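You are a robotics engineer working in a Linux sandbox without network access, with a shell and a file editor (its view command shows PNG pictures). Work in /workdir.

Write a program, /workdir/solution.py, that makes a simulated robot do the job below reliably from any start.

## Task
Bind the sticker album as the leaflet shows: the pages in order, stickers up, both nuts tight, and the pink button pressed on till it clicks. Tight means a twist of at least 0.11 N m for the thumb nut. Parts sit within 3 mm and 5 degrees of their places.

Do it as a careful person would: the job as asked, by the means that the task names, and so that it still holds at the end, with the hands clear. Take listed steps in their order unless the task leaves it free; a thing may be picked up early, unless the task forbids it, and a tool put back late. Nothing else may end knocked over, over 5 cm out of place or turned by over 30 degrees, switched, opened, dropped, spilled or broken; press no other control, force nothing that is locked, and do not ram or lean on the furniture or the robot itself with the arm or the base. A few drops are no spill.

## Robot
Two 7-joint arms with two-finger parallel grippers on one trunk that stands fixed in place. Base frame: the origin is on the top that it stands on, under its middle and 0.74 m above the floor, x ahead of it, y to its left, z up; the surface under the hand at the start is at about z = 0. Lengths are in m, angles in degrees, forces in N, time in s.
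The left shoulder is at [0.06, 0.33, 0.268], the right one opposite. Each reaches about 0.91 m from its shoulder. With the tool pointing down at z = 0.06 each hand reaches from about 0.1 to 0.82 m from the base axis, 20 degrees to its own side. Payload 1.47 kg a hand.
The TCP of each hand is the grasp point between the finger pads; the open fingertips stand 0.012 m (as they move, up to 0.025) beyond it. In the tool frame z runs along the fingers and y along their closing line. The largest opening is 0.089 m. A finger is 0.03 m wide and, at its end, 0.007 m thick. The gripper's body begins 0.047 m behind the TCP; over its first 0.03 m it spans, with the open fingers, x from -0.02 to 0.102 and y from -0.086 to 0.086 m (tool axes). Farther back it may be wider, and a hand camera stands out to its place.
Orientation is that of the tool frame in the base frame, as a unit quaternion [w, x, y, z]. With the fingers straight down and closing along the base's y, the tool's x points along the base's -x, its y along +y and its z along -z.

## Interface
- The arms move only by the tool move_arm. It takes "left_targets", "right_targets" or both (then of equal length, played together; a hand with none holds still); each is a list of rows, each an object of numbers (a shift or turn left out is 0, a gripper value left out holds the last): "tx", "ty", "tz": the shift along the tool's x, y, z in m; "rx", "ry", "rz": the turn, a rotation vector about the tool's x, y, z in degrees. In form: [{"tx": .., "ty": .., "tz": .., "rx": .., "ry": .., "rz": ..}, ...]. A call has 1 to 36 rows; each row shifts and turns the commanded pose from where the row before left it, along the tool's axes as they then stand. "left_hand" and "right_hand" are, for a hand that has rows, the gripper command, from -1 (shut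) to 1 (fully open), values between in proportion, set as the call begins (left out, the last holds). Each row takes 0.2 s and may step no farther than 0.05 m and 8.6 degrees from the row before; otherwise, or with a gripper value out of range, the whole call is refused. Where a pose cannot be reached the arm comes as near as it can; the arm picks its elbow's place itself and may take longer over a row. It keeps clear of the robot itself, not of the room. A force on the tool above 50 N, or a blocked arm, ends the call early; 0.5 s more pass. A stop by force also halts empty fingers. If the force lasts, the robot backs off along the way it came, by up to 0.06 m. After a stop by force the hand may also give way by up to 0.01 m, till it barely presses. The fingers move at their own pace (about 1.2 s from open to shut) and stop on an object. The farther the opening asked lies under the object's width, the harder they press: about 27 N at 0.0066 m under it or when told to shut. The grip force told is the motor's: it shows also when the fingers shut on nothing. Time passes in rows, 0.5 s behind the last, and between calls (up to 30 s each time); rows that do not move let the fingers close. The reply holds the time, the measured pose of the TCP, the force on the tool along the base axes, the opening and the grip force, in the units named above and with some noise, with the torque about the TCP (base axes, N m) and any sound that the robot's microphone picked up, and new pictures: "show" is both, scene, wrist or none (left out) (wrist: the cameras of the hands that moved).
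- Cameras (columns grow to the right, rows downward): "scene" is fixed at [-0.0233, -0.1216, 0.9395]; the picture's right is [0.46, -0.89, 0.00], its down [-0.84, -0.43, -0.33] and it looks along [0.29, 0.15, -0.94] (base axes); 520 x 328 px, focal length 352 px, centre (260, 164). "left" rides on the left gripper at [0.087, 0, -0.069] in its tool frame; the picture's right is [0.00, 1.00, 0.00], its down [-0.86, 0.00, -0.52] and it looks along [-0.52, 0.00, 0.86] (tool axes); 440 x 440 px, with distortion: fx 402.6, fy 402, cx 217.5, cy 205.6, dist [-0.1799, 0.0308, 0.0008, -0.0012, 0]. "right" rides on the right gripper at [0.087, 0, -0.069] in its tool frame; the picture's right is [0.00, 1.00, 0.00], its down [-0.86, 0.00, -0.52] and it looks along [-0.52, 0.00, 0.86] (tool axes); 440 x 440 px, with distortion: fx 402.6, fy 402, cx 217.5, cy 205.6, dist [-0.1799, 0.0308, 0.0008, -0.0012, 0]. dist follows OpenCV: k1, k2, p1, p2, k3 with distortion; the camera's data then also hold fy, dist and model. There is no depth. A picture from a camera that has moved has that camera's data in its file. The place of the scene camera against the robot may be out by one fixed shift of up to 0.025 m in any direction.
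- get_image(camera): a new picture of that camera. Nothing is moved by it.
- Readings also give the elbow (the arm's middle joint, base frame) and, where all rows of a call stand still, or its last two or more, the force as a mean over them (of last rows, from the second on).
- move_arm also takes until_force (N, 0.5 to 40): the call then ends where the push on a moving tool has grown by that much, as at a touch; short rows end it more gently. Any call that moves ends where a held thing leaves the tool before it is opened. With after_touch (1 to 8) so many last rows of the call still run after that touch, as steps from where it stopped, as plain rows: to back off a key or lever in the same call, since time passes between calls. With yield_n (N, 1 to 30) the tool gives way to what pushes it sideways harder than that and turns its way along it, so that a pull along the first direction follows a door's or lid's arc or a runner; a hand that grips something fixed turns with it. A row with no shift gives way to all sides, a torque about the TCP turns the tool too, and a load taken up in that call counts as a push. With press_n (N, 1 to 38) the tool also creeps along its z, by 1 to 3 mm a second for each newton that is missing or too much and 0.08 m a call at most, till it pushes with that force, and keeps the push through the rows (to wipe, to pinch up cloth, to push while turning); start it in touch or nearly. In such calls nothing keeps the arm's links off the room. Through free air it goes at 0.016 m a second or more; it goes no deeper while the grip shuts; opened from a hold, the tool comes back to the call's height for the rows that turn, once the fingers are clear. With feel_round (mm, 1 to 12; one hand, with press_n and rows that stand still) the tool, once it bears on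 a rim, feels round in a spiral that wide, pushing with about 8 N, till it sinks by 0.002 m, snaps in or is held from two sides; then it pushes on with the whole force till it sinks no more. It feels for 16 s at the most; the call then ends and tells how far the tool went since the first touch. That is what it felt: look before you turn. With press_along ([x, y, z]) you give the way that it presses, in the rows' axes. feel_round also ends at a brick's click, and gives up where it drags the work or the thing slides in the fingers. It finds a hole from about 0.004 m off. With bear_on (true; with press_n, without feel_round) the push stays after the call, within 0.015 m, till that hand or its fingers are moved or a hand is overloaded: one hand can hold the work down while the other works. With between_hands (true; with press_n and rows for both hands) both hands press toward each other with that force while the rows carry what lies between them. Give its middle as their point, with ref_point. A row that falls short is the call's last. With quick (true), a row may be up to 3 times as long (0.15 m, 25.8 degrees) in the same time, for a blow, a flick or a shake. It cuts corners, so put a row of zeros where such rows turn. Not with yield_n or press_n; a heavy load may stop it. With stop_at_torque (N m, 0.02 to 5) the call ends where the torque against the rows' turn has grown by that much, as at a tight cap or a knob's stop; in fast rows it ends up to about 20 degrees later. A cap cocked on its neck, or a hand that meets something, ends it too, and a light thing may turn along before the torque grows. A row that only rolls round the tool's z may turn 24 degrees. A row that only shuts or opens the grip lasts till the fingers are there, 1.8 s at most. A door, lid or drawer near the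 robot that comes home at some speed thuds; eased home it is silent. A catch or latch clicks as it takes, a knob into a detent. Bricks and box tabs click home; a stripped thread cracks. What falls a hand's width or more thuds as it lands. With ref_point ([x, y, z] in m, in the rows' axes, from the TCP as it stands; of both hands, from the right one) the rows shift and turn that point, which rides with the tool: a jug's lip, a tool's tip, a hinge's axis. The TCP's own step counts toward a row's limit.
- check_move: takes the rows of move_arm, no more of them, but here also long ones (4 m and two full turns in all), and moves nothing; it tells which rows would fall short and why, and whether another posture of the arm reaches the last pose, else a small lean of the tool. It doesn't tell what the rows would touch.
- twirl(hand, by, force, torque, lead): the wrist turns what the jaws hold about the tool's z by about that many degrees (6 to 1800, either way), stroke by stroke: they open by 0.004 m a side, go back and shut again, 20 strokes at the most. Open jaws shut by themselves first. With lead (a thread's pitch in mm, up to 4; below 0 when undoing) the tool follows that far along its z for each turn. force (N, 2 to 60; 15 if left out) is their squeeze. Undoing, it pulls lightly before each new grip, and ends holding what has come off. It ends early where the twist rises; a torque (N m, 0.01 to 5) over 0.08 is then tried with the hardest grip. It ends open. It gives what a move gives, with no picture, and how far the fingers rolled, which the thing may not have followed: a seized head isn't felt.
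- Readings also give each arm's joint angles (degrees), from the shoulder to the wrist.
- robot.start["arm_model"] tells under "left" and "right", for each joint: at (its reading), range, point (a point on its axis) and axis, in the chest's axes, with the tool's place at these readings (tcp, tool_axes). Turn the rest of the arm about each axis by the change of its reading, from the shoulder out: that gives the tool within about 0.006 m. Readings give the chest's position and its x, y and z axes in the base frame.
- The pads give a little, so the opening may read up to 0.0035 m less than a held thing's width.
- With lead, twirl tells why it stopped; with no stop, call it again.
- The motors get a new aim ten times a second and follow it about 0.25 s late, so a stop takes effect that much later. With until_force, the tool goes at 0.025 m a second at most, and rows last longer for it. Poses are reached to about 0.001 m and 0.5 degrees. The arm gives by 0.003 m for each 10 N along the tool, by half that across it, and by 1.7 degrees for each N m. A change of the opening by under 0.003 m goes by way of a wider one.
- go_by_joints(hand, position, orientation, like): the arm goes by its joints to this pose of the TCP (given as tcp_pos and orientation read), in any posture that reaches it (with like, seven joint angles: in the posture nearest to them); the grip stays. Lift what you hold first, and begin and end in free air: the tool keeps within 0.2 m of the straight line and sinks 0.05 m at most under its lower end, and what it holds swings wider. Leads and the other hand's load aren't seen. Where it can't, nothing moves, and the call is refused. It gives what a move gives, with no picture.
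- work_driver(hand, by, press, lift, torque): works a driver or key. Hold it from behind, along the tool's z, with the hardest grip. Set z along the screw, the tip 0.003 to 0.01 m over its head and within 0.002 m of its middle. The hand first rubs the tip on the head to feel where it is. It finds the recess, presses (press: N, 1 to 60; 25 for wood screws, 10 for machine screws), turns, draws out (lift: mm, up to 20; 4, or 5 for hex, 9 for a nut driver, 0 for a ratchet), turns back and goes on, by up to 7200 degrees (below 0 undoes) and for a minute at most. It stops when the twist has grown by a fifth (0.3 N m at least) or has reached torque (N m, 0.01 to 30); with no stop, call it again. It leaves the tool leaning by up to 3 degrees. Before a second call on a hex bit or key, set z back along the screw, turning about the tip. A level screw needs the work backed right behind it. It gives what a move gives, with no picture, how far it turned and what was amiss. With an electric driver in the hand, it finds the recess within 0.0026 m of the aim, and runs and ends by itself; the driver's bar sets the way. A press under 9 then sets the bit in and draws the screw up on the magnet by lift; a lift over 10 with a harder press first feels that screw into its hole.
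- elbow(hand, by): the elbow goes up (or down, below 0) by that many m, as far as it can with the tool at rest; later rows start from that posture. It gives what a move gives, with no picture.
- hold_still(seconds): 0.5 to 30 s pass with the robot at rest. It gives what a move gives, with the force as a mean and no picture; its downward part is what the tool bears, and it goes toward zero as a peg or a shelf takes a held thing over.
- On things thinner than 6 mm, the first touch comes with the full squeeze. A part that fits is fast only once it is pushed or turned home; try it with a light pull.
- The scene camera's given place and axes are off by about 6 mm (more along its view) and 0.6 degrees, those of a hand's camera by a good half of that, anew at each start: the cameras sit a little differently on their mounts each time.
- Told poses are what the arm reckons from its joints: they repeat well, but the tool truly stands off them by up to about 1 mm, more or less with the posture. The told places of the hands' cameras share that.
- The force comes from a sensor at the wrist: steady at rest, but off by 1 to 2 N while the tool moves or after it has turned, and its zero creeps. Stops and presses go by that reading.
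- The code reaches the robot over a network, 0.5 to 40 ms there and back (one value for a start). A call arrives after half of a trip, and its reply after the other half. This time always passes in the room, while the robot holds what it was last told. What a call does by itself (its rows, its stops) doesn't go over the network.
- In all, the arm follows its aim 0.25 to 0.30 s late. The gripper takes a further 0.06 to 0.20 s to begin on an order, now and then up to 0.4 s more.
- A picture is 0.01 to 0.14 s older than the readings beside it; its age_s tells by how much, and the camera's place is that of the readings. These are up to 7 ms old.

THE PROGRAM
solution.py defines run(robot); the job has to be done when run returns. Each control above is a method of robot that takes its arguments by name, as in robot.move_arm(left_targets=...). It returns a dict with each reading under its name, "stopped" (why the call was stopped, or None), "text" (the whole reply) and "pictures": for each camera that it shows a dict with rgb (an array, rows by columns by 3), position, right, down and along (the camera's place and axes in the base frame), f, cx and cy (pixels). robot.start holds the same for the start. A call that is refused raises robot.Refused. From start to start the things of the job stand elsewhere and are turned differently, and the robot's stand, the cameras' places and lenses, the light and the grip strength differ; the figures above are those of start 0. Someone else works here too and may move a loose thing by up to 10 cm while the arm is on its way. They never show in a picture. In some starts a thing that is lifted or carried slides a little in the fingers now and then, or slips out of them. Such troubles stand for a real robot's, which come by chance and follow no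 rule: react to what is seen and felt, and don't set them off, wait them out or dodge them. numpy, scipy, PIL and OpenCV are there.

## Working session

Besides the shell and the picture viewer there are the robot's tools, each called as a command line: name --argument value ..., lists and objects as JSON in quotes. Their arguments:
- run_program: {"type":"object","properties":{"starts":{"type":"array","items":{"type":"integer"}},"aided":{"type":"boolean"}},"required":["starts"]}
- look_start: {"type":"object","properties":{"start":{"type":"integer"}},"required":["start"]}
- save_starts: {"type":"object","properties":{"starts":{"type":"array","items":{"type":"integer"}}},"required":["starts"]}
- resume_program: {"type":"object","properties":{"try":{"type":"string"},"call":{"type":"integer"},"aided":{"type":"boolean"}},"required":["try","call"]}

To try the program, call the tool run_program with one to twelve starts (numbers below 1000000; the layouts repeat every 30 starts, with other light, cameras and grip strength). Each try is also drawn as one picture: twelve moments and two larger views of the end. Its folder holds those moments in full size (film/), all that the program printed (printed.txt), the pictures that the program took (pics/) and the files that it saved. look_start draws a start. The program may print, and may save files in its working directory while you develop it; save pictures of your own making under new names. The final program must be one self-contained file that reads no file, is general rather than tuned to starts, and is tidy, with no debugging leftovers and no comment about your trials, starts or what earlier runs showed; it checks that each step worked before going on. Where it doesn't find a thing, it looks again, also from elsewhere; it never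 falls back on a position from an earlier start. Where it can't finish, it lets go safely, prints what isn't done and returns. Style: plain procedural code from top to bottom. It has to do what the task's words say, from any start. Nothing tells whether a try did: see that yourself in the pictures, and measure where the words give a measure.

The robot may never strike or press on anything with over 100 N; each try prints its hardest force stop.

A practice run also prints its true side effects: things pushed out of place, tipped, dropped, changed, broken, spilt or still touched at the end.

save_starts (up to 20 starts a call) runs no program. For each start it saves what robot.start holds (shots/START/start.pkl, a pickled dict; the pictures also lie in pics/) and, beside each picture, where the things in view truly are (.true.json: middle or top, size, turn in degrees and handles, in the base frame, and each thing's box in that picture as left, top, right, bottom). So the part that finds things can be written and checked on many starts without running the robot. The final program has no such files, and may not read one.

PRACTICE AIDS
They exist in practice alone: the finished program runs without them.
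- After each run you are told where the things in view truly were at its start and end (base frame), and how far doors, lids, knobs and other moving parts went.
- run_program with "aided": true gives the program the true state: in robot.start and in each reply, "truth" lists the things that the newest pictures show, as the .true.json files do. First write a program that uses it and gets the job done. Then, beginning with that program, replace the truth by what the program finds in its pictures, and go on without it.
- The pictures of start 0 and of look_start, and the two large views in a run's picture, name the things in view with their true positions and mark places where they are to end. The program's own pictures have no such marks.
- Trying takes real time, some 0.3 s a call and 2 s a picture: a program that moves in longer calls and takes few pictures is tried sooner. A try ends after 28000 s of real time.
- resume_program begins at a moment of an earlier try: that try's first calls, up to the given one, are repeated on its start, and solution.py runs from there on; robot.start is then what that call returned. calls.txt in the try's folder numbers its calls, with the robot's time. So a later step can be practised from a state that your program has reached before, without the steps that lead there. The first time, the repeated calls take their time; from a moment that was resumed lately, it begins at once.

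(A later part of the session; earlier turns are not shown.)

```bash
cd /workdir; ls; wc -l src/*; cat build.sh; cat src/00_head.py src/10_arm.py src/15_room.py
```

```text
build.sh
dev
out
pics
runs
shots
solution.py
src
start0
  125 src/00_head.py
  236 src/10_arm.py
   61 src/15_room.py
  379 src/20_see.py
  188 src/30_flat.py
  134 src/40_small.py
  170 src/50_round.py
   83 src/60_fasten.py
   38 src/90_run.py
   39 src/95_dbg.py
 1453 total
#!/bin/bash
cd /workdir
if [ "$1" = final ]; then cat src/[0-8]*.py src/90_run.py | grep -v '#DBG' > solution.py; else cat src/*.py $1 > solution.py; fi
python3 -c "import ast;ast.parse(open('solution.py').read())" && wc -l solution.py
"""Binds the sticker album: six pages, cover, spine bar, two thumb nuts, press button.

Poses are 4 x 4 matrices in the base frame. A flat part's frame lies in the middle of its top
face, x toward its holes, y along its length. Lengths are in m, angles in degrees.
"""
from itertools import chain

import cv2
import numpy as np
from scipy.optimize import least_squares

# The parts, as the leaflet orders them. Each page has its index tab at its own place.
PAGES = ('red', 'orange', 'yellow', 'green', 'blue', 'purple')
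FLATS = PAGES + ('cover', 'bar')
TAB_Y = dict(zip(PAGES, (0.05, 0.03, 0.01, -0.01, -0.03, -0.05)))
HALF_LENGTH = 0.06
HALF_WIDTH = dict.fromkeys(PAGES + ('cover', 'back'), 0.026) | {'bar': 0.009}
THICK = dict.fromkeys(PAGES, 0.0025) | {'cover': 0.003, 'bar': 0.006, 'back': 0.0037}
POST_X, POST_Y, POST_HEIGHT = 0.017, 0.04, 0.033
STUD_X, STUD_Y, STUD_HEIGHT = -0.012, -0.042, 0.005
# Radius and height of the rims that make up a round part, from its bore's end on.
PROFILE = {'nut': ((0.0067, 0), (0.0093, 0.0039), (0.0094, 0.0118), (0.004, 0.0128)),
           'button': ((0.0083, 0), (0.0091, 0.0084), (0.0063, 0.0112), (0.002, 0.012))}
HEIGHT = {'nut': 0.013, 'button': 0.012}
DIAMETER = {'nut': 0.019, 'button': 0.018}
NUT_PITCH, NUT_TORQUE = 0.8, 0.16  # mm and N m
BOARD_Z = 0.009
BOARD_HALF = (0.16, 0.295)
SUPPORT_HEIGHT = 0.008
LEAFLET_FOOT, LEAFLET_SLOPE = 0.18, 1.37
# Hue, its spread and the range of saturation of each part in a white-balanced picture.
COLOUR = {'red': (0, 9, 0.42, 1), 'orange': (26, 8, 0.5, 1), 'yellow': (52, 9, 0.45, 1),
          'green': (135, 22, 0.25, 1), 'blue': (217, 12, 0.35, 1), 'purple': (266, 18, 0.25, 1),
          'cover': (188, 14, 0.35, 1), 'back': (188, 14, 0.35, 1), 'bar': (-8, 29, 0.08, 0.46),
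          'nut': (44, 13, 0.42, 1), 'button': (338, 20, 0.16, 0.55)}

# The robot. SIDE is the sign of y on a hand's own side.
SIDE = {'left': 1, 'right': -1}
OTHER = {'left': 'right', 'right': 'left'}
FULL_GAP = 0.0888
FINGER_HALF = 0.015
GAPS = (0.0, 0.013, 0.022, 0.031, 0.044, 0.053, 0.062, 0.071, 0.0888)
TIP_DEPTHS = (0.0254, 0.0254, 0.0253, 0.0248, 0.0237, 0.0225, 0.0206, 0.0185, 0.0123)
TRAVEL_Z = 0.15

S = {}


class Trouble(Exception):
    """A step that could not be done."""


# ---------------------------------------------------------------- geometry

def rot(vector):
    return cv2.Rodrigues(np.asarray(vector, float))[0]


def rotvec(matrix):
    return cv2.Rodrigues(np.ascontiguousarray(matrix))[0].ravel()


def rot_z(angle):
    return rot([0, 0, np.radians(angle)])


def frame(position, rotation=np.eye(3)):
    pose = np.eye(4)
    pose[:3, :3], pose[:3, 3] = rotation, position
    return pose


def inverse(pose):
    return frame(-pose[:3, :3].T @ pose[:3, 3], pose[:3, :3].T)


def apply(pose, points):
    return np.asarray(points, float) @ pose[:3, :3].T + pose[:3, 3]


def nudge(pose, change):
    return pose @ frame(change[:3], rot(change[3:6]))


def shifted(pose, shift):
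    return frame(pose[:3, 3] + shift, pose[:3, :3])


def at_height(pose, z):
    return shifted(pose, [0, 0, z - pose[2, 3]])


def grid(xs, ys):
    return np.array([[x, y, 0.0] for x in xs for y in ys])


def unit(vector):
    return np.asarray(vector, float) / np.linalg.norm(vector)


def wrap(angle):
    return (angle + 180) % 360 - 180


def heading(vector):
    return np.degrees(np.arctan2(vector[1], vector[0]))


def slant(axis):
    return np.degrees(np.arccos(np.clip(axis[2], -1, 1)))


def tool_pose(position, yaw, lean=0.0):
    """Fingers down, the camera looking toward yaw; lean tips the fingers that way too."""
    return frame(position, rot_z(yaw) @ np.diag([-1.0, 1, -1]) @ rot([0, -np.radians(lean), 0]))


def tool_yaw(pose):
    return wrap(heading(pose[:3, 1]) - 90)


def tip_depth(gap):
    """How far the fingertips stand beyond the TCP."""
    return float(np.interp(gap, GAPS, TIP_DEPTHS))


# ---------------------------------------------------------------- arm model

def shoulder(hand):
    return np.array([0.06, 0.33 * SIDE[hand]])


def arm_at(hand, joints):
    """The TCP's pose and each joint's point and axis at these joint angles."""
    model = S['robot'].start['arm_model'][hand]
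    pose, points, axes = frame(S['robot'].start['chest position']), [], []
    for rest, point, axis, angle in zip(model['at'], model['point'], model['axis'], joints):
        points.append(apply(pose, point))
        axes.append(pose[:3, :3] @ unit(axis))
        turn = rot(unit(axis) * np.radians(angle - rest))
        pose = pose @ frame(point - turn @ point, turn)
    tcp = pose @ frame(model['tcp'], np.transpose(model['tool_axes']))
    return tcp, np.array(points), np.array(axes)


def azimuth(hand, position):
    """The direction from the shoulder, counted toward the other arm."""
    return -SIDE[hand] * heading(position[:2] - shoulder(hand))


def wrist_roll(hand, pose):
    """About what the last joint reads in this pose."""
    return wrap(azimuth(hand, pose[:3, 3]) + SIDE[hand] * tool_yaw(pose) - 180)


def joints_for(hand, pose, first):
    """The joint angles for a pose with the first joint given, or None."""
    joints = np.array([first, -5, azimuth(hand, pose[:3, 3]) - first, 125, 0, 50,
                       wrist_roll(hand, pose)])
    for _ in range(40):
        tcp, points, axes = arm_at(hand, joints)
        error = np.r_[pose[:3, 3] - tcp[:3, 3], 0.3 * rotvec(pose[:3, :3] @ tcp[:3, :3].T)]
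        if np.abs(error).max() < 3e-4:
            low, high = np.transpose(S['robot'].start['arm_model'][hand]['range'])
            margin = np.array([5, 5, 5, 2, 5, 5, 8])
            return joints if np.all((joints > low + margin) & (joints < high - margin)) else None
        jac = np.vstack([np.cross(axes, tcp[:3, 3] - points).T, 0.3 * axes.T])[:, 1:]
        step = np.linalg.solve(jac.T @ jac + 1e-4 * np.eye(6), jac.T @ error)
        joints[1:] += np.degrees(step * min(1, 0.4 / np.abs(step).max()))
    return None


def posture(hand, poses):
    """Joint angles for the first pose from which all poses are reached with the elbow up and
    not swung outward, where the room's wall may be; or None."""
    bearing = azimuth(hand, poses[-1][:3, 3])
    for first in 0.6 * bearing + np.array([0, -10, 10, -20, 20, -30, 30]):
        found = []
        for pose in poses:
            joints = joints_for(hand, pose, first)
            if joints is None:
                break
            elbow = arm_at(hand, joints)[1][3]
            if SIDE[hand] * elbow[1] > (0.355 if hand == 'right' else 0.45) or elbow[2] < 0.3:
                break
            found.append(joints)
        else:
            return found[0]
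    return None


# ---------------------------------------------------------------- moving

def tool(hand):
    """The measured pose of the TCP."""
    quat = unit(S['reading'][hand + '_orientation'])
    half = np.arctan2(np.linalg.norm(quat[1:]), quat[0])
    return frame(S['reading'][hand + '_tcp_pos'], rot(2 * quat[1:] / np.sinc(half / np.pi)))


def gap(hand):
    return S['reading'][hand + '_finger_gap']


def force(hand):
    return np.array(S['reading'][hand + '_wrist_force'])


def holds(hand):
    """Whether the fingers press on something."""
    return S['reading'][hand + '_gripper_force'] > 8 and gap(hand) > 0.006


def note(hand, reply, aim=None):
    """Keeps a reply, the commanded pose, from which the next rows count, and whether the button
    was last heard to snap on or to pop off."""
    S['reading'], heard = reply, str(reply.get('heard'))
    if 'snap' in heard or 'pop' in heard:
        S['clicked'] = heard.rfind('snap') > heard.rfind('pop')
    now = tool(hand)
    if aim is not None:
        miss = inverse(now) @ aim
        if np.linalg.norm(miss[:3, 3]) < 0.004 and np.linalg.norm(rotvec(miss[:3, :3])) < 0.035:
            now = aim
    S['aim'][hand] = now
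    dbg_call(hand, reply, aim)  #DBG
    return reply


def follow(hand, poses, **options):
    """Moves through closely spaced poses; ends at the first stop."""
    for start in range(0, len(poses), 36):
        path = [S['aim'][hand]] + poses[start:start + 36]
        rows = []
        for last, pose in zip(path, path[1:]):
            step = inverse(last) @ pose
            values = np.r_[step[:3, 3], np.degrees(rotvec(step[:3, :3]))]
            rows.append(dict(zip(('tx', 'ty', 'tz', 'rx', 'ry', 'rz'), map(float, values))))
        reply = S['robot'].move_arm(**{hand + '_targets': rows}, **options)
        aim = path[-1]
        if "on the row's line" in reply['text']:
            way = unit(aim[:3, 3] - path[0][:3, 3] + 1e-9)
            aim = shifted(aim, way * (way @ (reply[hand + '_tcp_pos'] - aim[:3, 3])))
        elif reply['stopped'] or 'press_n' in options or 'out of reach' in reply['text']:
            aim = None
        note(hand, reply, aim)
        if aim is not path[-1]:
            break
    return reply


def line(hand, start, end, step):
    """Poses along a straight line; the wrist turns the way round that its joint allows."""
    spin = wrap(tool_yaw(end) - tool_yaw(start))
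    swing = azimuth(hand, end[:3, 3]) - azimuth(hand, start[:3, 3])
    if abs(spin) > 30 and abs(wrist_roll(hand, start) + swing + SIDE[hand] * spin) > 180:
        spin -= 360 * np.sign(spin)
    rest = rotvec(start[:3, :3].T @ rot_z(-spin) @ end[:3, :3])
    shift = end[:3, 3] - start[:3, 3]
    count = int(np.ceil(max(np.linalg.norm(shift) / step,
                            (abs(spin) + np.degrees(np.linalg.norm(rest))) / 8, 1)))
    return [frame(start[:3, 3] + s * shift, rot_z(s * spin) @ start[:3, :3] @ rot(s * rest))
            for s in np.arange(1, count + 1) / count]


def glide(hand, pose, step=0.03, **options):
    return follow(hand, line(hand, S['aim'][hand], pose, step), **options)


def feel(hand, pose, push=4, step=0.003):
    """Goes toward a pose; tells whether something was touched on the way."""
    return bool(glide(hand, pose, step, until_force=push)['stopped'])


def rise(hand, z, step=0.03):
    if S['aim'][hand][2, 3] < z - 0.002:
        glide(hand, at_height(S['aim'][hand], z), step)


def settle(hand, pose, tolerance=0.0005):
    """Goes to a pose and trims away what the joints leave over."""
    glide(hand, pose, 0.01)
    for _ in range(5):
        miss = pose[:3, 3] - tool(hand)[:3, 3]
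        if np.linalg.norm(miss * [1, 1, 0.6]) < tolerance:
            break
        S['aim'][hand] = shifted(pose, -0.6 * miss)
        glide(hand, pose)


def jaws(hand, width):
    """The option that sets the fingers to a width during a move."""
    return {hand + '_hand': float(np.clip(2 * width / FULL_GAP - 1, -1, 1))}


def set_gap(hand, width):
    if abs(gap(hand) - width) > 0.001:
        follow(hand, [S['aim'][hand]], **jaws(hand, width))


def swing(hand, pose, joints):
    """Goes by the joints, through free air; failing that, along a line."""
    turn = rotvec(pose[:3, :3])
    half = np.linalg.norm(turn) / 2
    quat = np.r_[np.cos(half), turn / 2 * np.sinc(half / np.pi)]
    try:
        note(hand, S['robot'].go_by_joints(hand=hand, position=pose[:3, 3].tolist(),
                                           orientation=quat.tolist(), like=joints.tolist()), pose)
    except S['robot'].Refused:
        print('REFUSED', sys.exc_info()[1], fmt(pose))  #DBG
        glide(hand, pose, until_force=10)


def is_at(hand, pose):
    miss = inverse(tool(hand)) @ pose
    return np.linalg.norm(miss[:3, 3]) < 0.006 and np.linalg.norm(rotvec(miss[:3, :3])) < 0.05


def park(hand):
    """Takes a hand high and out of the other's way."""
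    side = SIDE[hand]
    y = max(0.34, side * S['middle'][1] + 0.4) if 'middle' in S else 0.36
    pose = tool_pose([0.45, side * y, 0.38], 90 * side)
    if np.linalg.norm(tool(hand)[:3, 3] - pose[:3, 3]) > 0.03:
        rise(hand, TRAVEL_Z)
        swing(hand, pose, posture(hand, [pose]))


def travel(hand, pose, then=()):
    """Brings a hand to a pose from above, in a posture that also suits the poses to come. Tells
    whether it got there."""
    high = at_height(pose, max(pose[2, 3], TRAVEL_Z))
    joints = posture(hand, [high, pose, *then])
    if joints is None:
        return False
    park(OTHER[hand])
    rise(hand, TRAVEL_Z)
    swing(hand, high, joints)
    if pose[2, 3] < high[2, 3] and is_at(hand, high):
        glide(hand, pose)
    return is_at(hand, pose)


def reaches(hand, pose):
    return posture(hand, [at_height(pose, max(pose[2, 3], TRAVEL_Z)), pose]) is not None


def carry(hand, pose):
    """Takes what the hand holds along a level line that keeps off the arm's own base."""
    poses = line(hand, S['aim'][hand], pose, 0.025)
    least = min(0.24, *(np.linalg.norm(p[:2, 3] - shoulder(hand)) for p in (poses[0], pose)))
    for p in poses:
        out = p[:2, 3] - shoulder(hand)
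        p[:2, 3] = shoulder(hand) + unit(out) * max(least, np.linalg.norm(out))
    follow(hand, poses)


def hands_for(position):
    """Both hands, the better placed one first."""
    return sorted(SIDE, key=lambda hand: abs(np.linalg.norm(position[:2] - shoulder(hand)) - 0.36))



# ---------------------------------------------------------------- the room

def floor_at(points, margin=0.0):
    """The height of the board or, beside it, of the table."""
    return BOARD_Z * np.all(np.abs(points[..., :2] - S['middle'][:2]) - margin < BOARD_HALF, axis=-1)


def tall_at(points):
    """The height of the leaning leaflet, the camera's post and the arms' bases."""
    x, y = (points[:, :2] - S['middle'][:2]).T
    height = np.clip((x - S['leaflet']) * LEAFLET_SLOPE, 0, 0.28) * (np.abs(y) < 0.33)
    for x_most, y_most, top in ((0.085, 0.05, 0.12), (0.045, 0.045, 1.0)):
        height[(points[:, 0] < x_most) & (np.abs(points[:, 1]) < y_most)] = top
    for hand in SIDE:
        distance = np.linalg.norm(points[:, :2] - shoulder(hand), axis=1)
        height[distance < np.interp(points[:, 2], [0.05, 0.2], [0.085, 0.12])] = 1.0
    return height


def low_at(points, margin):
    """The height of the board and of what stands on it, each thing widened by a margin."""
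    height, z = floor_at(points, margin), S['middle'][2]
    boxes = [(pose, 0, y, 0.019, 0.006, BOARD_Z + SUPPORT_HEIGHT)
             for pose in S['home'].values() for y in (-0.025, 0.025)]
    album, cover = S['album']['left'], z + stack_height('bar')
    boxes += [(album, 0, 0, 0.035, 0.069, z + 0.002), (album, -0.003, 0, 0.031, 0.062, cover),
              (album, POST_X, 0, 0.01, 0.062, cover + THICK['bar']),
              (album, STUD_X, STUD_Y, 0.004, 0.004, cover + STUD_HEIGHT)]
    boxes += [(album, POST_X, y, 0.004, 0.004, z + POST_HEIGHT) for y in (-POST_Y, POST_Y)]
    boxes += [(frame(place), 0, 0, 0.011, 0.011, place[2] + 0.01)
              for place in S['others'] + S['fixed']]
    for pose, x, y, half_x, half_y, top in boxes:
        outside = np.abs(apply(inverse(pose), points)[:, :2] - [x, y]) - [half_x, half_y]
        height = np.maximum(height, top * np.all(outside < margin, axis=1))
    return height


def hand_points(opening):
    """Points on the outside of the fingers, the gripper and the wrist, in the tool's frame."""
    tip, across = tip_depth(opening), np.linspace(-FINGER_HALF, FINGER_HALF, 7)
    parts = [grid(across, [-opening / 2 - thick, opening / 2 + thick]) + [0, 0, tip - up]
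             for thick, up in ((-0.004, 0), (0, 0), (0.004, 0), (0.008, 0), (0.013, 0.016), (0.03, 0.04))]
    parts += [grid(np.linspace(-0.02, 0.102, 7), np.linspace(-0.086, 0.086, 9)) + [0, 0, z]
              for z in (-0.047, -0.077)]
    parts += [grid([-0.05, 0, 0.05, 0.12], [-0.05, 0, 0.05]) + [0, 0, z]
              for z in (-0.11, -0.16, -0.22)]
    return np.vstack(parts)


def clearance(pose, opening, margin=0.001):
    """How far the hand at a pose is above the things under it."""
    points = apply(pose, hand_points(opening))
    return (points[:, 2] - np.maximum(tall_at(points), low_at(points, margin))).min()


def has_room(pose, opening):
    """Whether the hand at a pose is clear of the tall things."""
    points = apply(pose, hand_points(opening))
    return np.all(np.maximum(points[:, 2], 0) >= tall_at(points))
```

```bash
cd /workdir; cat src/20_see.py src/30_flat.py
```

```text
# ---------------------------------------------------------------- pictures

def look(hand):
    """A new picture from a hand at rest, with its colours balanced."""
    pic = dict(follow(hand, [S['aim'][hand]], show='wrist')['pictures'][hand])
    return prepare(pic, hand, tool(hand), gap(hand))


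def prepare(pic, hand, pose, opening):
    rgb = pic['rgb'].astype(np.float32)
    bright = rgb.max(2)
    plain = (bright - rgb.min(2) < 0.35 * bright) & (bright > 60) & (bright < 245)
    if plain.mean() > 0.2:
        S['white'][hand] = np.median(rgb[plain] / rgb[plain].mean(1)[:, None], 0)
    smooth = cv2.GaussianBlur(rgb / S['white'][hand], (0, 0), 0.8)
    u, _, v = np.linalg.svd(np.transpose([pic['right'], pic['down'], pic['along']]))
    pic.update(hand=hand, tool=pose, gap=opening, told=frame(pic['position'], u @ v), smooth=smooth,
               hsv=cv2.cvtColor(smooth / 255, cv2.COLOR_RGB2HSV))
    dbg_pic(pic)  #DBG
    return pic


def camera(pic):
    """The camera's pose, with its mount's error taken out."""
    return nudge(pic['told'], S['mount'][pic['hand']])


def lens(pic):
    scale = 1 + S['mount'][pic['hand']][6]
    return np.array([pic['f'], pic['fy']]) * scale, np.array([pic['cx'], pic['cy']])


def project(pic, points):
    local = apply(inverse(camera(pic)), points)
    depth = np.maximum(local[..., 2], 1e-4)
    x, y = np.clip(local[..., 0] / depth, -1, 1), np.clip(local[..., 1] / depth, -1, 1)
    k1, k2, p1, p2, k3 = pic['dist']
    r = x * x + y * y
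    radial = 1 + r * (k1 + r * (k2 + r * k3))
    focal, centre = lens(pic)
    return centre + focal * np.stack([x * radial + 2 * p1 * x * y + p2 * (r + 2 * x * x),
                                      y * radial + 2 * p2 * x * y + p1 * (r + 2 * y * y)], -1)


def rays(pic, pixels):
    focal, centre = lens(pic)
    flat = ((np.asarray(pixels, float) - centre) / focal).reshape(-1, 1, 2)
    flat = cv2.undistortPoints(flat, np.eye(3), np.asarray(pic['dist'], float))[:, 0]
    return np.c_[flat, np.ones(len(flat))] @ camera(pic)[:3, :3].T


def on_plane(pic, pixels, z):
    eye, directions = camera(pic)[:3, 3], rays(pic, pixels)
    return eye + directions * ((z - eye[2]) / np.minimum(directions[:, 2], -0.05))[:, None]


def sample(image, pixels):
    pixels = pixels.reshape(len(pixels), -1, 2).astype(np.float32)
    return cv2.remap(image, pixels[..., 0], pixels[..., 1], cv2.INTER_LINEAR,
                     borderMode=cv2.BORDER_REPLICATE)


def in_view(pic, points, margin=0.001):
    """Which points lie in the picture and not behind a finger."""
    pixels = project(pic, points)
    seen = np.all((pixels > 4) & (pixels < np.array(pic['rgb'].shape[1::-1]) - 5), axis=1)
    back = inverse(pic['tool'])
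    eye, ends = apply(back, camera(pic)[:3, 3]), apply(back, points)
    tip = tip_depth(pic['gap'])
    for x in np.linspace(-FINGER_HALF - margin, FINGER_HALF + margin, 12):
        share = (x - eye[0]) / np.minimum(ends[:, 0] - eye[0], -1e-6)
        _, y, z = (eye + share[:, None] * (ends - eye)).T
        thickness = np.interp(tip - z, [0.012, 0.016, 0.04], [0.007, 0.012, 0.03])
        across = np.abs(y) - pic['gap'] / 2
        seen &= ~((share < 1.02) & (z < tip + margin) & (across > -margin)
                  & (across < thickness + margin))
    return seen


def coloured(hsv, name):
    hue, spread, least, most = COLOUR[name]
    return ((np.abs(wrap(hsv[..., 0] - hue)) < spread) & (hsv[..., 1] > least)
            & (hsv[..., 1] <= most) & (hsv[..., 2] > 0.12))


def share_coloured(pic, name, points):
    """The share of these points that show the part's colour; nan if few are in view."""
    seen = in_view(pic, points)
    if seen.sum() < 0.2 * len(points):
        return np.nan
    return coloured(sample(pic['hsv'], project(pic, points[seen])), name).mean()


def patches(pic, name):
    """The outlines of the patches that have a part's colour."""
    mask = coloured(pic['hsv'], name).astype(np.uint8)
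    mask = cv2.morphologyEx(mask, cv2.MORPH_CLOSE, np.ones((3, 3), np.uint8))
    mask = cv2.morphologyEx(mask, cv2.MORPH_OPEN, np.ones((3, 3), np.uint8))
    contours = cv2.findContours(mask, cv2.RETR_EXTERNAL, cv2.CHAIN_APPROX_NONE)[0]
    return [c[:, 0] for c in contours if cv2.contourArea(c) > 30]


# ---------------------------------------------------------------- seeing flat parts

def rest_height(name):
    """The height of a part's top as it is laid out."""
    return BOARD_Z + THICK[name] + (0 if name == 'back' else SUPPORT_HEIGHT)


def pictured_share(pic, name, pose, x):
    """How much of a lengthwise band is taken up by stickers or the label."""
    band = grid(x + np.array([-0.002, 0, 0.002]), np.linspace(-0.05, 0.05, 40))
    return 1 - share_coloured(pic, name, apply(pose, band))


def shows_margin(pic, name, pose):
    """Whether the plain margin along the holes has this part's colour."""
    margin = grid([HALF_WIDTH[name] - 0.004], np.linspace(-0.055, 0.055, 30))
    return share_coloured(pic, name, apply(pose, margin)) > 0.5


def fit_patch(pic, name, contour, guess):
    """Lifts and tilts a rough pose till the part's outline lies on a patch's. Gives the pose and
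    the share of the patch's outline that agrees."""
    eye, directions = camera(pic)[:3, 3], rays(pic, contour[::max(1, len(contour) // 100)])
    spread = np.array([0.01, 0.01, 0.006, 0.08, 0.08, 0.1])

    def outside(change):
        back = inverse(nudge(guess, change) @ frame([0, 0, -THICK[name] / 2]))
        start, ways = apply(back, eye), directions @ back[:3, :3].T
        local = start[:2] - ways[:, :2] * start[2] / np.minimum(ways[:, 2:], -0.05)
        return (np.abs(local) - [HALF_WIDTH[name], HALF_LENGTH]).max(1)

    change = np.zeros(6)
    for soft in (0.004, 0.0015):
        change = least_squares(lambda x: np.r_[softened(outside(x) / soft), 0.7 * x / spread],
                               change, x_scale=spread, max_nfev=15).x
    return nudge(guess, change), np.mean(np.abs(outside(change)) < 0.0025)


def spot_flats(pic, name):
    """Rough poses of the things in a picture that look like this part, face up."""
    z, found = rest_height(name), []
    for contour in patches(pic, name):
        ground = on_plane(pic, contour, z)[:, :2].astype(np.float32)
        middle, size, angle = cv2.minAreaRect(ground * 1000)
        if size[0] > size[1]:
            size, angle = size[::-1], angle + 90
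        if not (90 < size[1] < 160 and 0.7 < size[0] / 2000 / HALF_WIDTH[name] < 2.2):
            continue
        pose = frame([*np.divide(middle, 1000), z], rot_z(wrap(2 * angle) / 2))
        pose, share = fit_patch(pic, name, contour, pose)
        if share < 0.6 or not on_table(pose[:3, 3], -0.02) or not -0.008 < pose[2, 3] < 0.06:
            continue
        if name != 'bar':
            near, far = (pictured_share(pic, name, pose, x) for x in (-0.012, 0.012))
            if not (max(near, far) < 0.2 if name == 'back' else abs(near - far) > 0.2):
                continue
            if name != 'back' and far > near:
                pose = pose @ frame([0, 0, 0], rot_z(180))
        found.append(pose)
    return found


def on_table(position, margin=0.0):
    """Whether a place lies before the leaflet, whose drawings have the parts' colours."""
    limit = S['middle'][0] + 0.21 if 'middle' in S else 0.55
    return 0 < position[0] < limit + margin and abs(position[1]) < 0.7


def outline(name):
    """Points along the rim of a flat part's top face, and their outward directions."""
    width, points, normals = HALF_WIDTH[name], [], []
    for side in (-1, 1):
        for y in np.arange(-0.057, 0.058, 0.002):
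            if side > 0 or abs(y - TAB_Y.get(name, 1)) > 0.013:
                points.append([side * width, y, 0])
                normals.append([side, 0, 0])
        for x in np.arange(0.002 - width, width - 0.0019, 0.001):
            points.append([x, side * HALF_LENGTH, 0])
            normals.append([0, side, 0])
    return np.array(points, float), np.array(normals, float)


def edge_offsets(slope, weight, offsets):
    """Where each row of slope has its best peak, and whether that is a true edge."""
    a, b, c = slope[:, :-2], slope[:, 1:-1], slope[:, 2:]
    merit = b * (weight * np.ones_like(slope))[:, 1:-1] * ((b >= a) & (b >= c))
    best = np.arange(len(slope)), merit.argmax(1)
    a, b, c = a[best], b[best], c[best]
    return offsets[1:-1][best[1]] + 0.25 * (a - c) / np.minimum(a - 2 * b + c, -1e-6), merit[best] > 1


def off_colour(profiles, colour):
    """How far pixels are from a colour in light or shade."""
    light = np.clip(profiles @ colour / (colour @ colour), 0.4, 1.3)
    return np.linalg.norm(profiles - light[..., None] * colour, axis=-1)


def teal(profiles):
    return np.maximum(profiles[..., 2] - profiles[..., 0], 0)


def flat_edges(pic, name, pose, reach, rim):
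    """Pairs points of a part's outline with the edges found near them in the picture. The
    outline is its silhouette or, with rim, that of its top face, for a part in the stack."""
    points, normals = outline(name)
    inner = apply(pose, points - 0.0025 * normals)
    if not rim:
        eye = apply(inverse(pose), camera(pic)[:3, 3])
        points[((eye - points) * normals).sum(1) > 0, 2] -= THICK[name]
    seen = in_view(pic, apply(pose, points))
    if seen.sum() < 20:
        return None
    points, normals, inner = points[seen], normals[seen], project(pic, inner[seen])
    pixels = project(pic, apply(pose, points))
    along = project(pic, apply(pose, points + 1e-4 * np.cross([0, 0, 1], normals))) - pixels
    across = along[:, ::-1] * [1, -1] / np.linalg.norm(along, axis=1)[:, None]
    across *= np.sign((across * (project(pic, apply(pose, points + 1e-4 * normals)) - pixels))
                      .sum(1))[:, None]
    own = coloured(sample(pic['hsv'], inner), name)[:, 0]
    if own.sum() < 10:
        return None
    colour = np.median(sample(pic['smooth'], inner)[own, 0], 0)
    offsets = np.arange(-reach - 0.5, reach + 0.6, 0.5)
    inside, before, after = (
        sample(pic['smooth'], pixels[:, None] + across[:, None] * (offsets + shift)[:, None])
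        for shift in (-2.5, -0.5, 0.5))
    if name == 'back':
        slope, weight, offsets = teal(before) - teal(after), 1, offsets + 0.3
    elif rim:
        slope = np.linalg.norm(after - before, axis=-1)
        weight = np.exp(-((inside - colour) ** 2).sum(-1) / (0.09 * colour @ colour))
    else:
        slope = off_colour(after, colour) - off_colour(before, colour)
        weight = 1 / (1 + (off_colour(inside, colour) / (0.08 * np.linalg.norm(colour))) ** 4)
    exact, good = edge_offsets(slope, weight, offsets)
    if good.sum() < 15:
        return None
    return points[good], (pixels + across * exact[:, None])[good], across[good], len(points)


def softened(errors):
    """Errors with the outliers tamed."""
    return np.sign(errors) * np.sqrt(np.log1p(errors ** 2))


def edge_misses(pic, pose, edges):
    points, pixels, across, _ = edges
    return ((project(pic, apply(pose, points)) - pixels) * across).sum(1)


def fit_flat(pic, name, guess, spread, rim=False, reaches=(16, 8, 4, 3)):
    """Fits a part's outline to a picture. spread tells how far each of the six coordinates may
    be from the guess. Gives the pose and the share of the visible outline that agrees."""
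    spread = np.r_[spread[:3], np.radians(spread[3:])]
    change = np.zeros(6)
    for reach in reaches:
        edges = flat_edges(pic, name, nudge(guess, change), reach, rim)
        if edges is None:
            return guess, 0.0
        soft = max(0.5, reach / 5)

        def misses(x):
            errors = edge_misses(pic, nudge(guess, x), edges) / soft
            return np.r_[softened(errors), 2 * x / spread]

        change = least_squares(misses, change, x_scale=spread, max_nfev=20).x
    pose = nudge(guess, change)
    score = (np.abs(edge_misses(pic, pose, edges)) < 1).sum() / edges[3]
    dbg_fit(pic, name, pose, edges, score)  #DBG
    return pose, score


# ---------------------------------------------------------------- finding the album

def view_pose(target, yaw, height):
    """The upright tool's pose at this height that has the target in the picture's middle."""
    pose = tool_pose([target[0], target[1], height], yaw)
    return pose @ frame([0.6 * (height + 0.069 - target[2]) - 0.087, 0, 0])


def find_album():
    """Roughly finds the album's back in its jig."""
    park('right')
    for hand, x, y in (('left', 0.3, 0.05), ('left', 0.26, -0.05), ('left', 0.36, 0.15),
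                       ('right', 0.3, -0.1), ('left', 0.2, 0.05)):
        travel(hand, tool_pose([x, y, 0.3], 0, -15))
        found = spot_flats(look(hand), 'back')
        if found:
            pose = min(found, key=lambda pose: pose[0, 3])
            S['middle'] = np.r_[pose[:2, 3], rest_height('back')]
            S['album'] = dict.fromkeys(SIDE, frame(S['middle'], rot_z(heading(pose[:3, 0]))))
            return
    raise Trouble("the album's back was not found")


def calibrate(hand):
    """Views the album's back from several sides and touches it. That gives the error of the
    camera's mount and the back's pose as this arm reckons it."""
    side, album, pics = SIDE[hand], S['album'][hand], []
    yaw = heading(album[:3, 0])
    set_gap(hand, FULL_GAP)
    for turn, height, dx, dy in ((90, 0.24, 0, 0.07), (20, 0.1, 0.025, 0), (180, 0.1, -0.025, 0),
                                 (90, 0.1, 0.03, 0), (90, 0.1, -0.03, 0)):
        pose = view_pose(album[:3, 3] + [dx, side * dy, 0], yaw + side * turn, height)
        (glide if pics else travel)(hand, pose)
        pics.append(look(hand))
    S['views'].append(pics[0])
    rough = [min(spot_flats(pic, 'back'), default=album,
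                 key=lambda pose: np.linalg.norm(pose[:3, 3] - album[:3, 3])) for pic in pics]
    rough = [fit_flat(pic, 'back', pose, (0.01, 0.01, 0.005, 3, 3, 5), True)[0]
             for pic, pose in zip(pics, rough)]
    edges = [flat_edges(pic, 'back', pose, 3, True) for pic, pose in zip(pics, rough)]
    if any(e is None for e in edges):
        return False

    width, middle = 0.02, np.mean([pose[:3, 3] for pose in rough], 0)
    level = tool_pose(middle + [0, 0, tip_depth(width)], yaw + 90 * side)
    glide(hand, at_height(level, 0.09), **jaws(hand, width))
    feel(hand, at_height(level, album[2, 3] + tip_depth(width) + 0.005), step=0.005)
    touched = feel(hand, at_height(level, album[2, 3] + tip_depth(width) - 0.005), 3, 0.001)
    z = tool(hand)[2, 3] - tip_depth(gap(hand))
    print('touch', touched, z)  #DBG
    rise(hand, 0.1)
    if not touched or abs(z - album[2, 3]) > 0.004:
        return False

    def album_at(x):
        return frame([middle[0] + x[7], middle[1] + x[8], z], rot_z(yaw + np.degrees(x[9])))

    spread = np.array([0.003] * 3 + [0.005] * 3 + [0.007, 0.02, 0.02, 0.1])

    def misses(x):
        S['mount'][hand] = x[:7]
        errors = [edge_misses(pic, album_at(x), e) for pic, e in zip(pics, edges)]
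        return np.r_[0.25 * softened(np.concatenate(errors)), x / spread]

    best = least_squares(misses, np.zeros(10), x_scale=spread).x
    error = np.median(np.abs(misses(best))) / 0.25
    S['album'][hand] = album_at(best)
    print('CAL', hand, best[:3] * 1000, np.degrees(best[3:6]), best[6], fmt(album_at(best)), 'err %.2f' % error)  #DBG
    return error < 0.7


def overviews():
    """Camera poses that between them show the whole table before the leaflet."""
    x, y = S['middle'][:2]
    for hand, dx, dy, yaw, height in (
            ('left', 0.0, 0.0, 90, 0.3), ('right', 0.0, 0.0, -90, 0.3),
            ('left', 0.0, 0.0, 0, 0.3), ('left', -0.12, 0.0, 180, 0.25),
            ('left', 0.05, 0.25, 0, 0.3), ('right', 0.05, -0.25, 0, 0.3),
            ('left', -0.1, 0.3, 130, 0.25), ('right', -0.1, -0.25, -130, 0.25),
            ('left', 0.1, 0.0, 0, 0.2), ('left', 0.0, 0.35, 70, 0.3)):
        pose = view_pose([x + dx, y + dy, 0], yaw, height)
        if has_room(pose, FULL_GAP) and reaches(hand, pose):
            yield hand, pose


def glance(hand):
    """Looks round from higher up, for a thing that is no longer where it was."""
    set_gap(hand, FULL_GAP)
    now = S['aim'][hand]
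    glide(hand, tool_pose([now[0, 3], now[1, 3], max(now[2, 3], 0.25)], tool_yaw(now)))
    S['views'] = [look(hand)]


def sightings(spot):
    """Yields what spot finds, first in the pictures at hand, then in new ones from all round."""
    for pic in S['views'][::-1]:
        yield from spot(pic)
    S['views'] = []
    for hand, pose in overviews():
        set_gap(hand, FULL_GAP)
        if travel(hand, pose):
            S['views'].append(look(hand))
            yield from spot(S['views'][-1])


# ---------------------------------------------------------------- pages, cover and bar

def stack_height(name):
    """The height of the stack under this part, over the album's back."""
    return sum(THICK[below] for below in FLATS[:FLATS.index(name)])


def seat(hand, name):
    """Where a part belongs."""
    return S['album'][hand] @ frame([POST_X if name == 'bar' else 0, 0,
                                     stack_height(name) + THICK[name]])


def flat_grip(name, pose, station, yaw):
    """The upright tool's pose across a part's width at a station along it, the fingertips well
    below its underside."""
    edges = apply(pose, grid([-HALF_WIDTH[name], HALF_WIDTH[name]], [station]))
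    tips = edges[:, 2].min() - THICK[name] - (0.003 if name == 'bar' else 0.0055)
    z = tips + tip_depth(2 * HALF_WIDTH[name])
    return tool_pose([*edges.mean(0)[:2], z], heading(pose[:3, 1]) - 90 + yaw)


def plan_flat(name, pose, station):
    """A hand and its yaw against the part, with which that can be both taken and put in."""
    for turn in (90, -90):
        for hand in hands_for(pose[:3, 3]):
            take = flat_grip(name, pose, station, turn * SIDE[hand])
            put = flat_grip(name, seat(hand, name), station, turn * SIDE[hand])
            if (posture(hand, [at_height(take, TRAVEL_Z), at_height(take, 0.1), take]) is not None
                    and posture(hand, [put]) is not None and has_room(take, 0.07)):
                return hand, turn * SIDE[hand]
    return None, None


def measure_flat(hand, name, guess):
    """The exact pose of a part that lies under the hand, or None."""
    pic = look(hand)
    near = [pose for pose in spot_flats(pic, name)
            if np.linalg.norm(pose[:3, 3] - guess[:3, 3]) < 0.03]
    pose = (near + [guess])[0]
    if name == 'bar' and pose[:3, 0] @ guess[:3, 0] < 0:
        pose = pose @ frame([0, 0, 0], rot_z(180))
    pose, score = fit_flat(pic, name, pose, (0.005, 0.005, 0.005, 4, 4, 5), reaches=(10, 5, 3))
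    if slant(pose[:3, 2]) < 4 and abs(pose[2, 3] - rest_height(name)) < 0.005:
        eye = camera(pic)[:3, 3]
        place = eye + (pose[:3, 3] - eye) * (rest_height(name) - eye[2]) / (pose[2, 3] - eye[2])
        level, fit = fit_flat(pic, name, frame(place, rot_z(heading(pose[:3, 0]))),
                              (0.005, 0.005, 0.0001, 0.05, 0.05, 5), reaches=(5, 3))
        if fit > score - 0.15:
            pose, score = level, max(fit, score)
    return pose if score > 0.55 and shows_margin(pic, name, pose) else None


def take_flat(name, pose):
    """Looks at a part from close by and picks it up. Gives the hand and the part's pose in it."""
    width = 2 * HALF_WIDTH[name]
    if name == 'bar' and pose[0, 0] < 0:
        pose = pose @ frame([0, 0, 0], rot_z(180))
    for station in (0, -0.017, 0.017, -0.036, 0.036):
        if abs(station - TAB_Y.get(name, 1)) < 0.0255:
            continue
        hand, yaw = plan_flat(name, pose, station)
        if hand is None:
            continue
        take = flat_grip(name, pose, station, yaw)
        set_gap(hand, FULL_GAP)
        hover = at_height(flat_grip(name, pose, 0, yaw), max(0.11, take[2, 3] + 0.06))
        if not (travel(hand, hover, [take]) or travel(hand, at_height(take, 0.11), [take])):
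            continue
        pose = measure_flat(hand, name, pose)
        if pose is None:
            break
        take = flat_grip(name, pose, station, yaw)
        across = width * np.hypot(*pose[:2, 0])
        top = take[2, 3] + 0.02 + width * abs(pose[2, 0]) + 0.03 * abs(pose[2, 1])
        glide(hand, at_height(take, top), **jaws(hand, across + 0.01))
        if feel(hand, take):
            growth = tip_depth(across) - tip_depth(gap(hand))
            glide(hand, shifted(S['aim'][hand], [0, 0, growth]))
        if tool(hand)[2, 3] < take[2, 3] + 0.009:
            set_gap(hand, across - 0.012)
            if holds(hand) and across - 0.006 < gap(hand) < width + 0.003:
                held = inverse(tool(hand)) @ pose
                S['home'].setdefault(name, pose)
                rise(hand, tool(hand)[2, 3] + 0.01, 0.005)
                return hand, held
            set_gap(hand, width + 0.01)
        rise(hand, 0.1)
    return None, None


def measure_held(hand, name, held):
    """The pose of a flat part in the hand, where it may have slid, or None."""
    pic = look(hand)
    kept, kept_score = fit_flat(pic, name, tool(hand) @ held, (0.002, 0.005, 0.0005, 0.5, 2, 2),
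                                reaches=(10, 5, 3))
    best, best_score = kept, kept_score + 0.08 * (kept_score > 0.7)
    for slide, sink, tip in ((0, 0, 0), (0, -0.004, 0), (0.006, 0, 0), (-0.006, 0, 0), (0, 0, 8),
                             (0, 0, -8), (0, 0.004, 0), (0.013, 0, 0), (-0.013, 0, 0),
                             (0, 0, 17), (0, 0, -17)):
        if best_score > 0.9:
            break
        guess = tool(hand) @ held @ frame([0, slide, sink], rot([np.radians(tip), 0, 0]))
        pose, score = fit_flat(pic, name, guess, (0.002, 0.01, 0.004, 10, 4, 2))
        if score > best_score:
            best, best_score = pose, score
    return inverse(tool(hand)) @ best if best_score > 0.6 else None


def tips_height(hand, pose):
    """The height of the lowest fingertip corner with the tool at a pose."""
    reach = gap(hand) / 2 + 0.007
    corners = grid([-FINGER_HALF, FINGER_HALF], [-reach, reach]) + [0, 0, tip_depth(gap(hand))]
    return apply(pose, corners)[:, 2].min()


def thread_flat(hand, name, held):
    """Lowers the held part over the posts, till the fingertips are just above the stack."""
    target = seat(hand, name)
    tips = S['album'][hand][2, 3] + POST_HEIGHT
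    over = at_height(S['album'][hand], tips + THICK[name] + 0.014)
    rise(hand, (over @ inverse(held))[2, 3])
    if holds(hand):
        carry(hand, over @ inverse(held))
    for offset in ((0, 0), (0, 0), (0, 0.0012), (0, -0.0012), (0.0012, 0), (-0.0012, 0)):
        held = measure_held(hand, name, held) if holds(hand) else None
        if held is None:
            return False
        print('HELD', name, fmt(inverse(held)))  #DBG
        aim = shifted(target, [*offset, 0]) @ inverse(held)
        start = shifted(aim, [0, 0, tips + THICK[name] + 0.002 - target[2, 3]])
        glide(hand, shifted(start, [0, 0, 0.008]), 0.01)
        if not feel(hand, start, 5, 0.004):
            settle(hand, start)
            if not feel(hand, shifted(start, [0, 0, -0.008]), 7, 0.001):
                short = target[2, 3] - THICK[name] + 0.001 - tips_height(hand, aim)
                feel(hand, shifted(aim, [0, 0, max(short, 0)]), 7, 0.003)
                return True
        print('BLOCKED', name)  #DBG
        rise(hand, start[2, 3] + 0.012, 0.004)
        glide(hand, over @ inverse(held), 0.01)
    return False


def is_seated(hand, name):
    """Looks whether a part lies in its place."""
    target = seat(hand, name)
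    rise(hand, 0.085, 0.01)
    glide(hand, view_pose(target[:3, 3], tool_yaw(S['aim'][hand]), 0.11), **jaws(hand, FULL_GAP))
    pic = look(hand)
    pose, score = fit_flat(pic, name, target, (0.003, 0.003, 0.003, 3, 3, 3), True, (6, 4, 3))
    miss = inverse(target) @ pose
    print('SEAT', name, fmt(miss), '%.2f' % score, shows_margin(pic, name, target))  #DBG
    return (score > 0.45 and np.linalg.norm(miss[:2, 3]) < 0.003 and abs(miss[2, 3]) < 0.004
            and slant(miss[:3, 2]) < 3.5 and shows_margin(pic, name, target))


def put_back(hand, name, held):
    """Lays a part down where it was first found."""
    pose = S['home'][name] @ inverse(held)
    rise(hand, 0.09)
    carry(hand, at_height(pose, 0.09))
    glide(hand, shifted(pose, [0, 0, 0.015]))
    feel(hand, shifted(pose, [0, 0, -0.004]))


def bind_flat(name):
    """Puts a page, the cover or the bar on the posts."""
    for _ in range(8):
        hand = None
        for guess in sightings(lambda pic: spot_flats(pic, name)):
            hand, held = take_flat(name, guess)
            if hand:
                break
        if hand is None:
            break
        threaded = thread_flat(hand, name, held)
        if not threaded and holds(hand):
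            put_back(hand, name, held)
        if holds(hand):
            set_gap(hand, gap(hand) + 0.008)
        if threaded and is_seated(hand, name):
            return
        print('NOT SEATED', name, threaded)  #DBG
        rise(hand, 0.1)
        glance(hand)
    raise Trouble(f'the {name} part is not on the posts')
```

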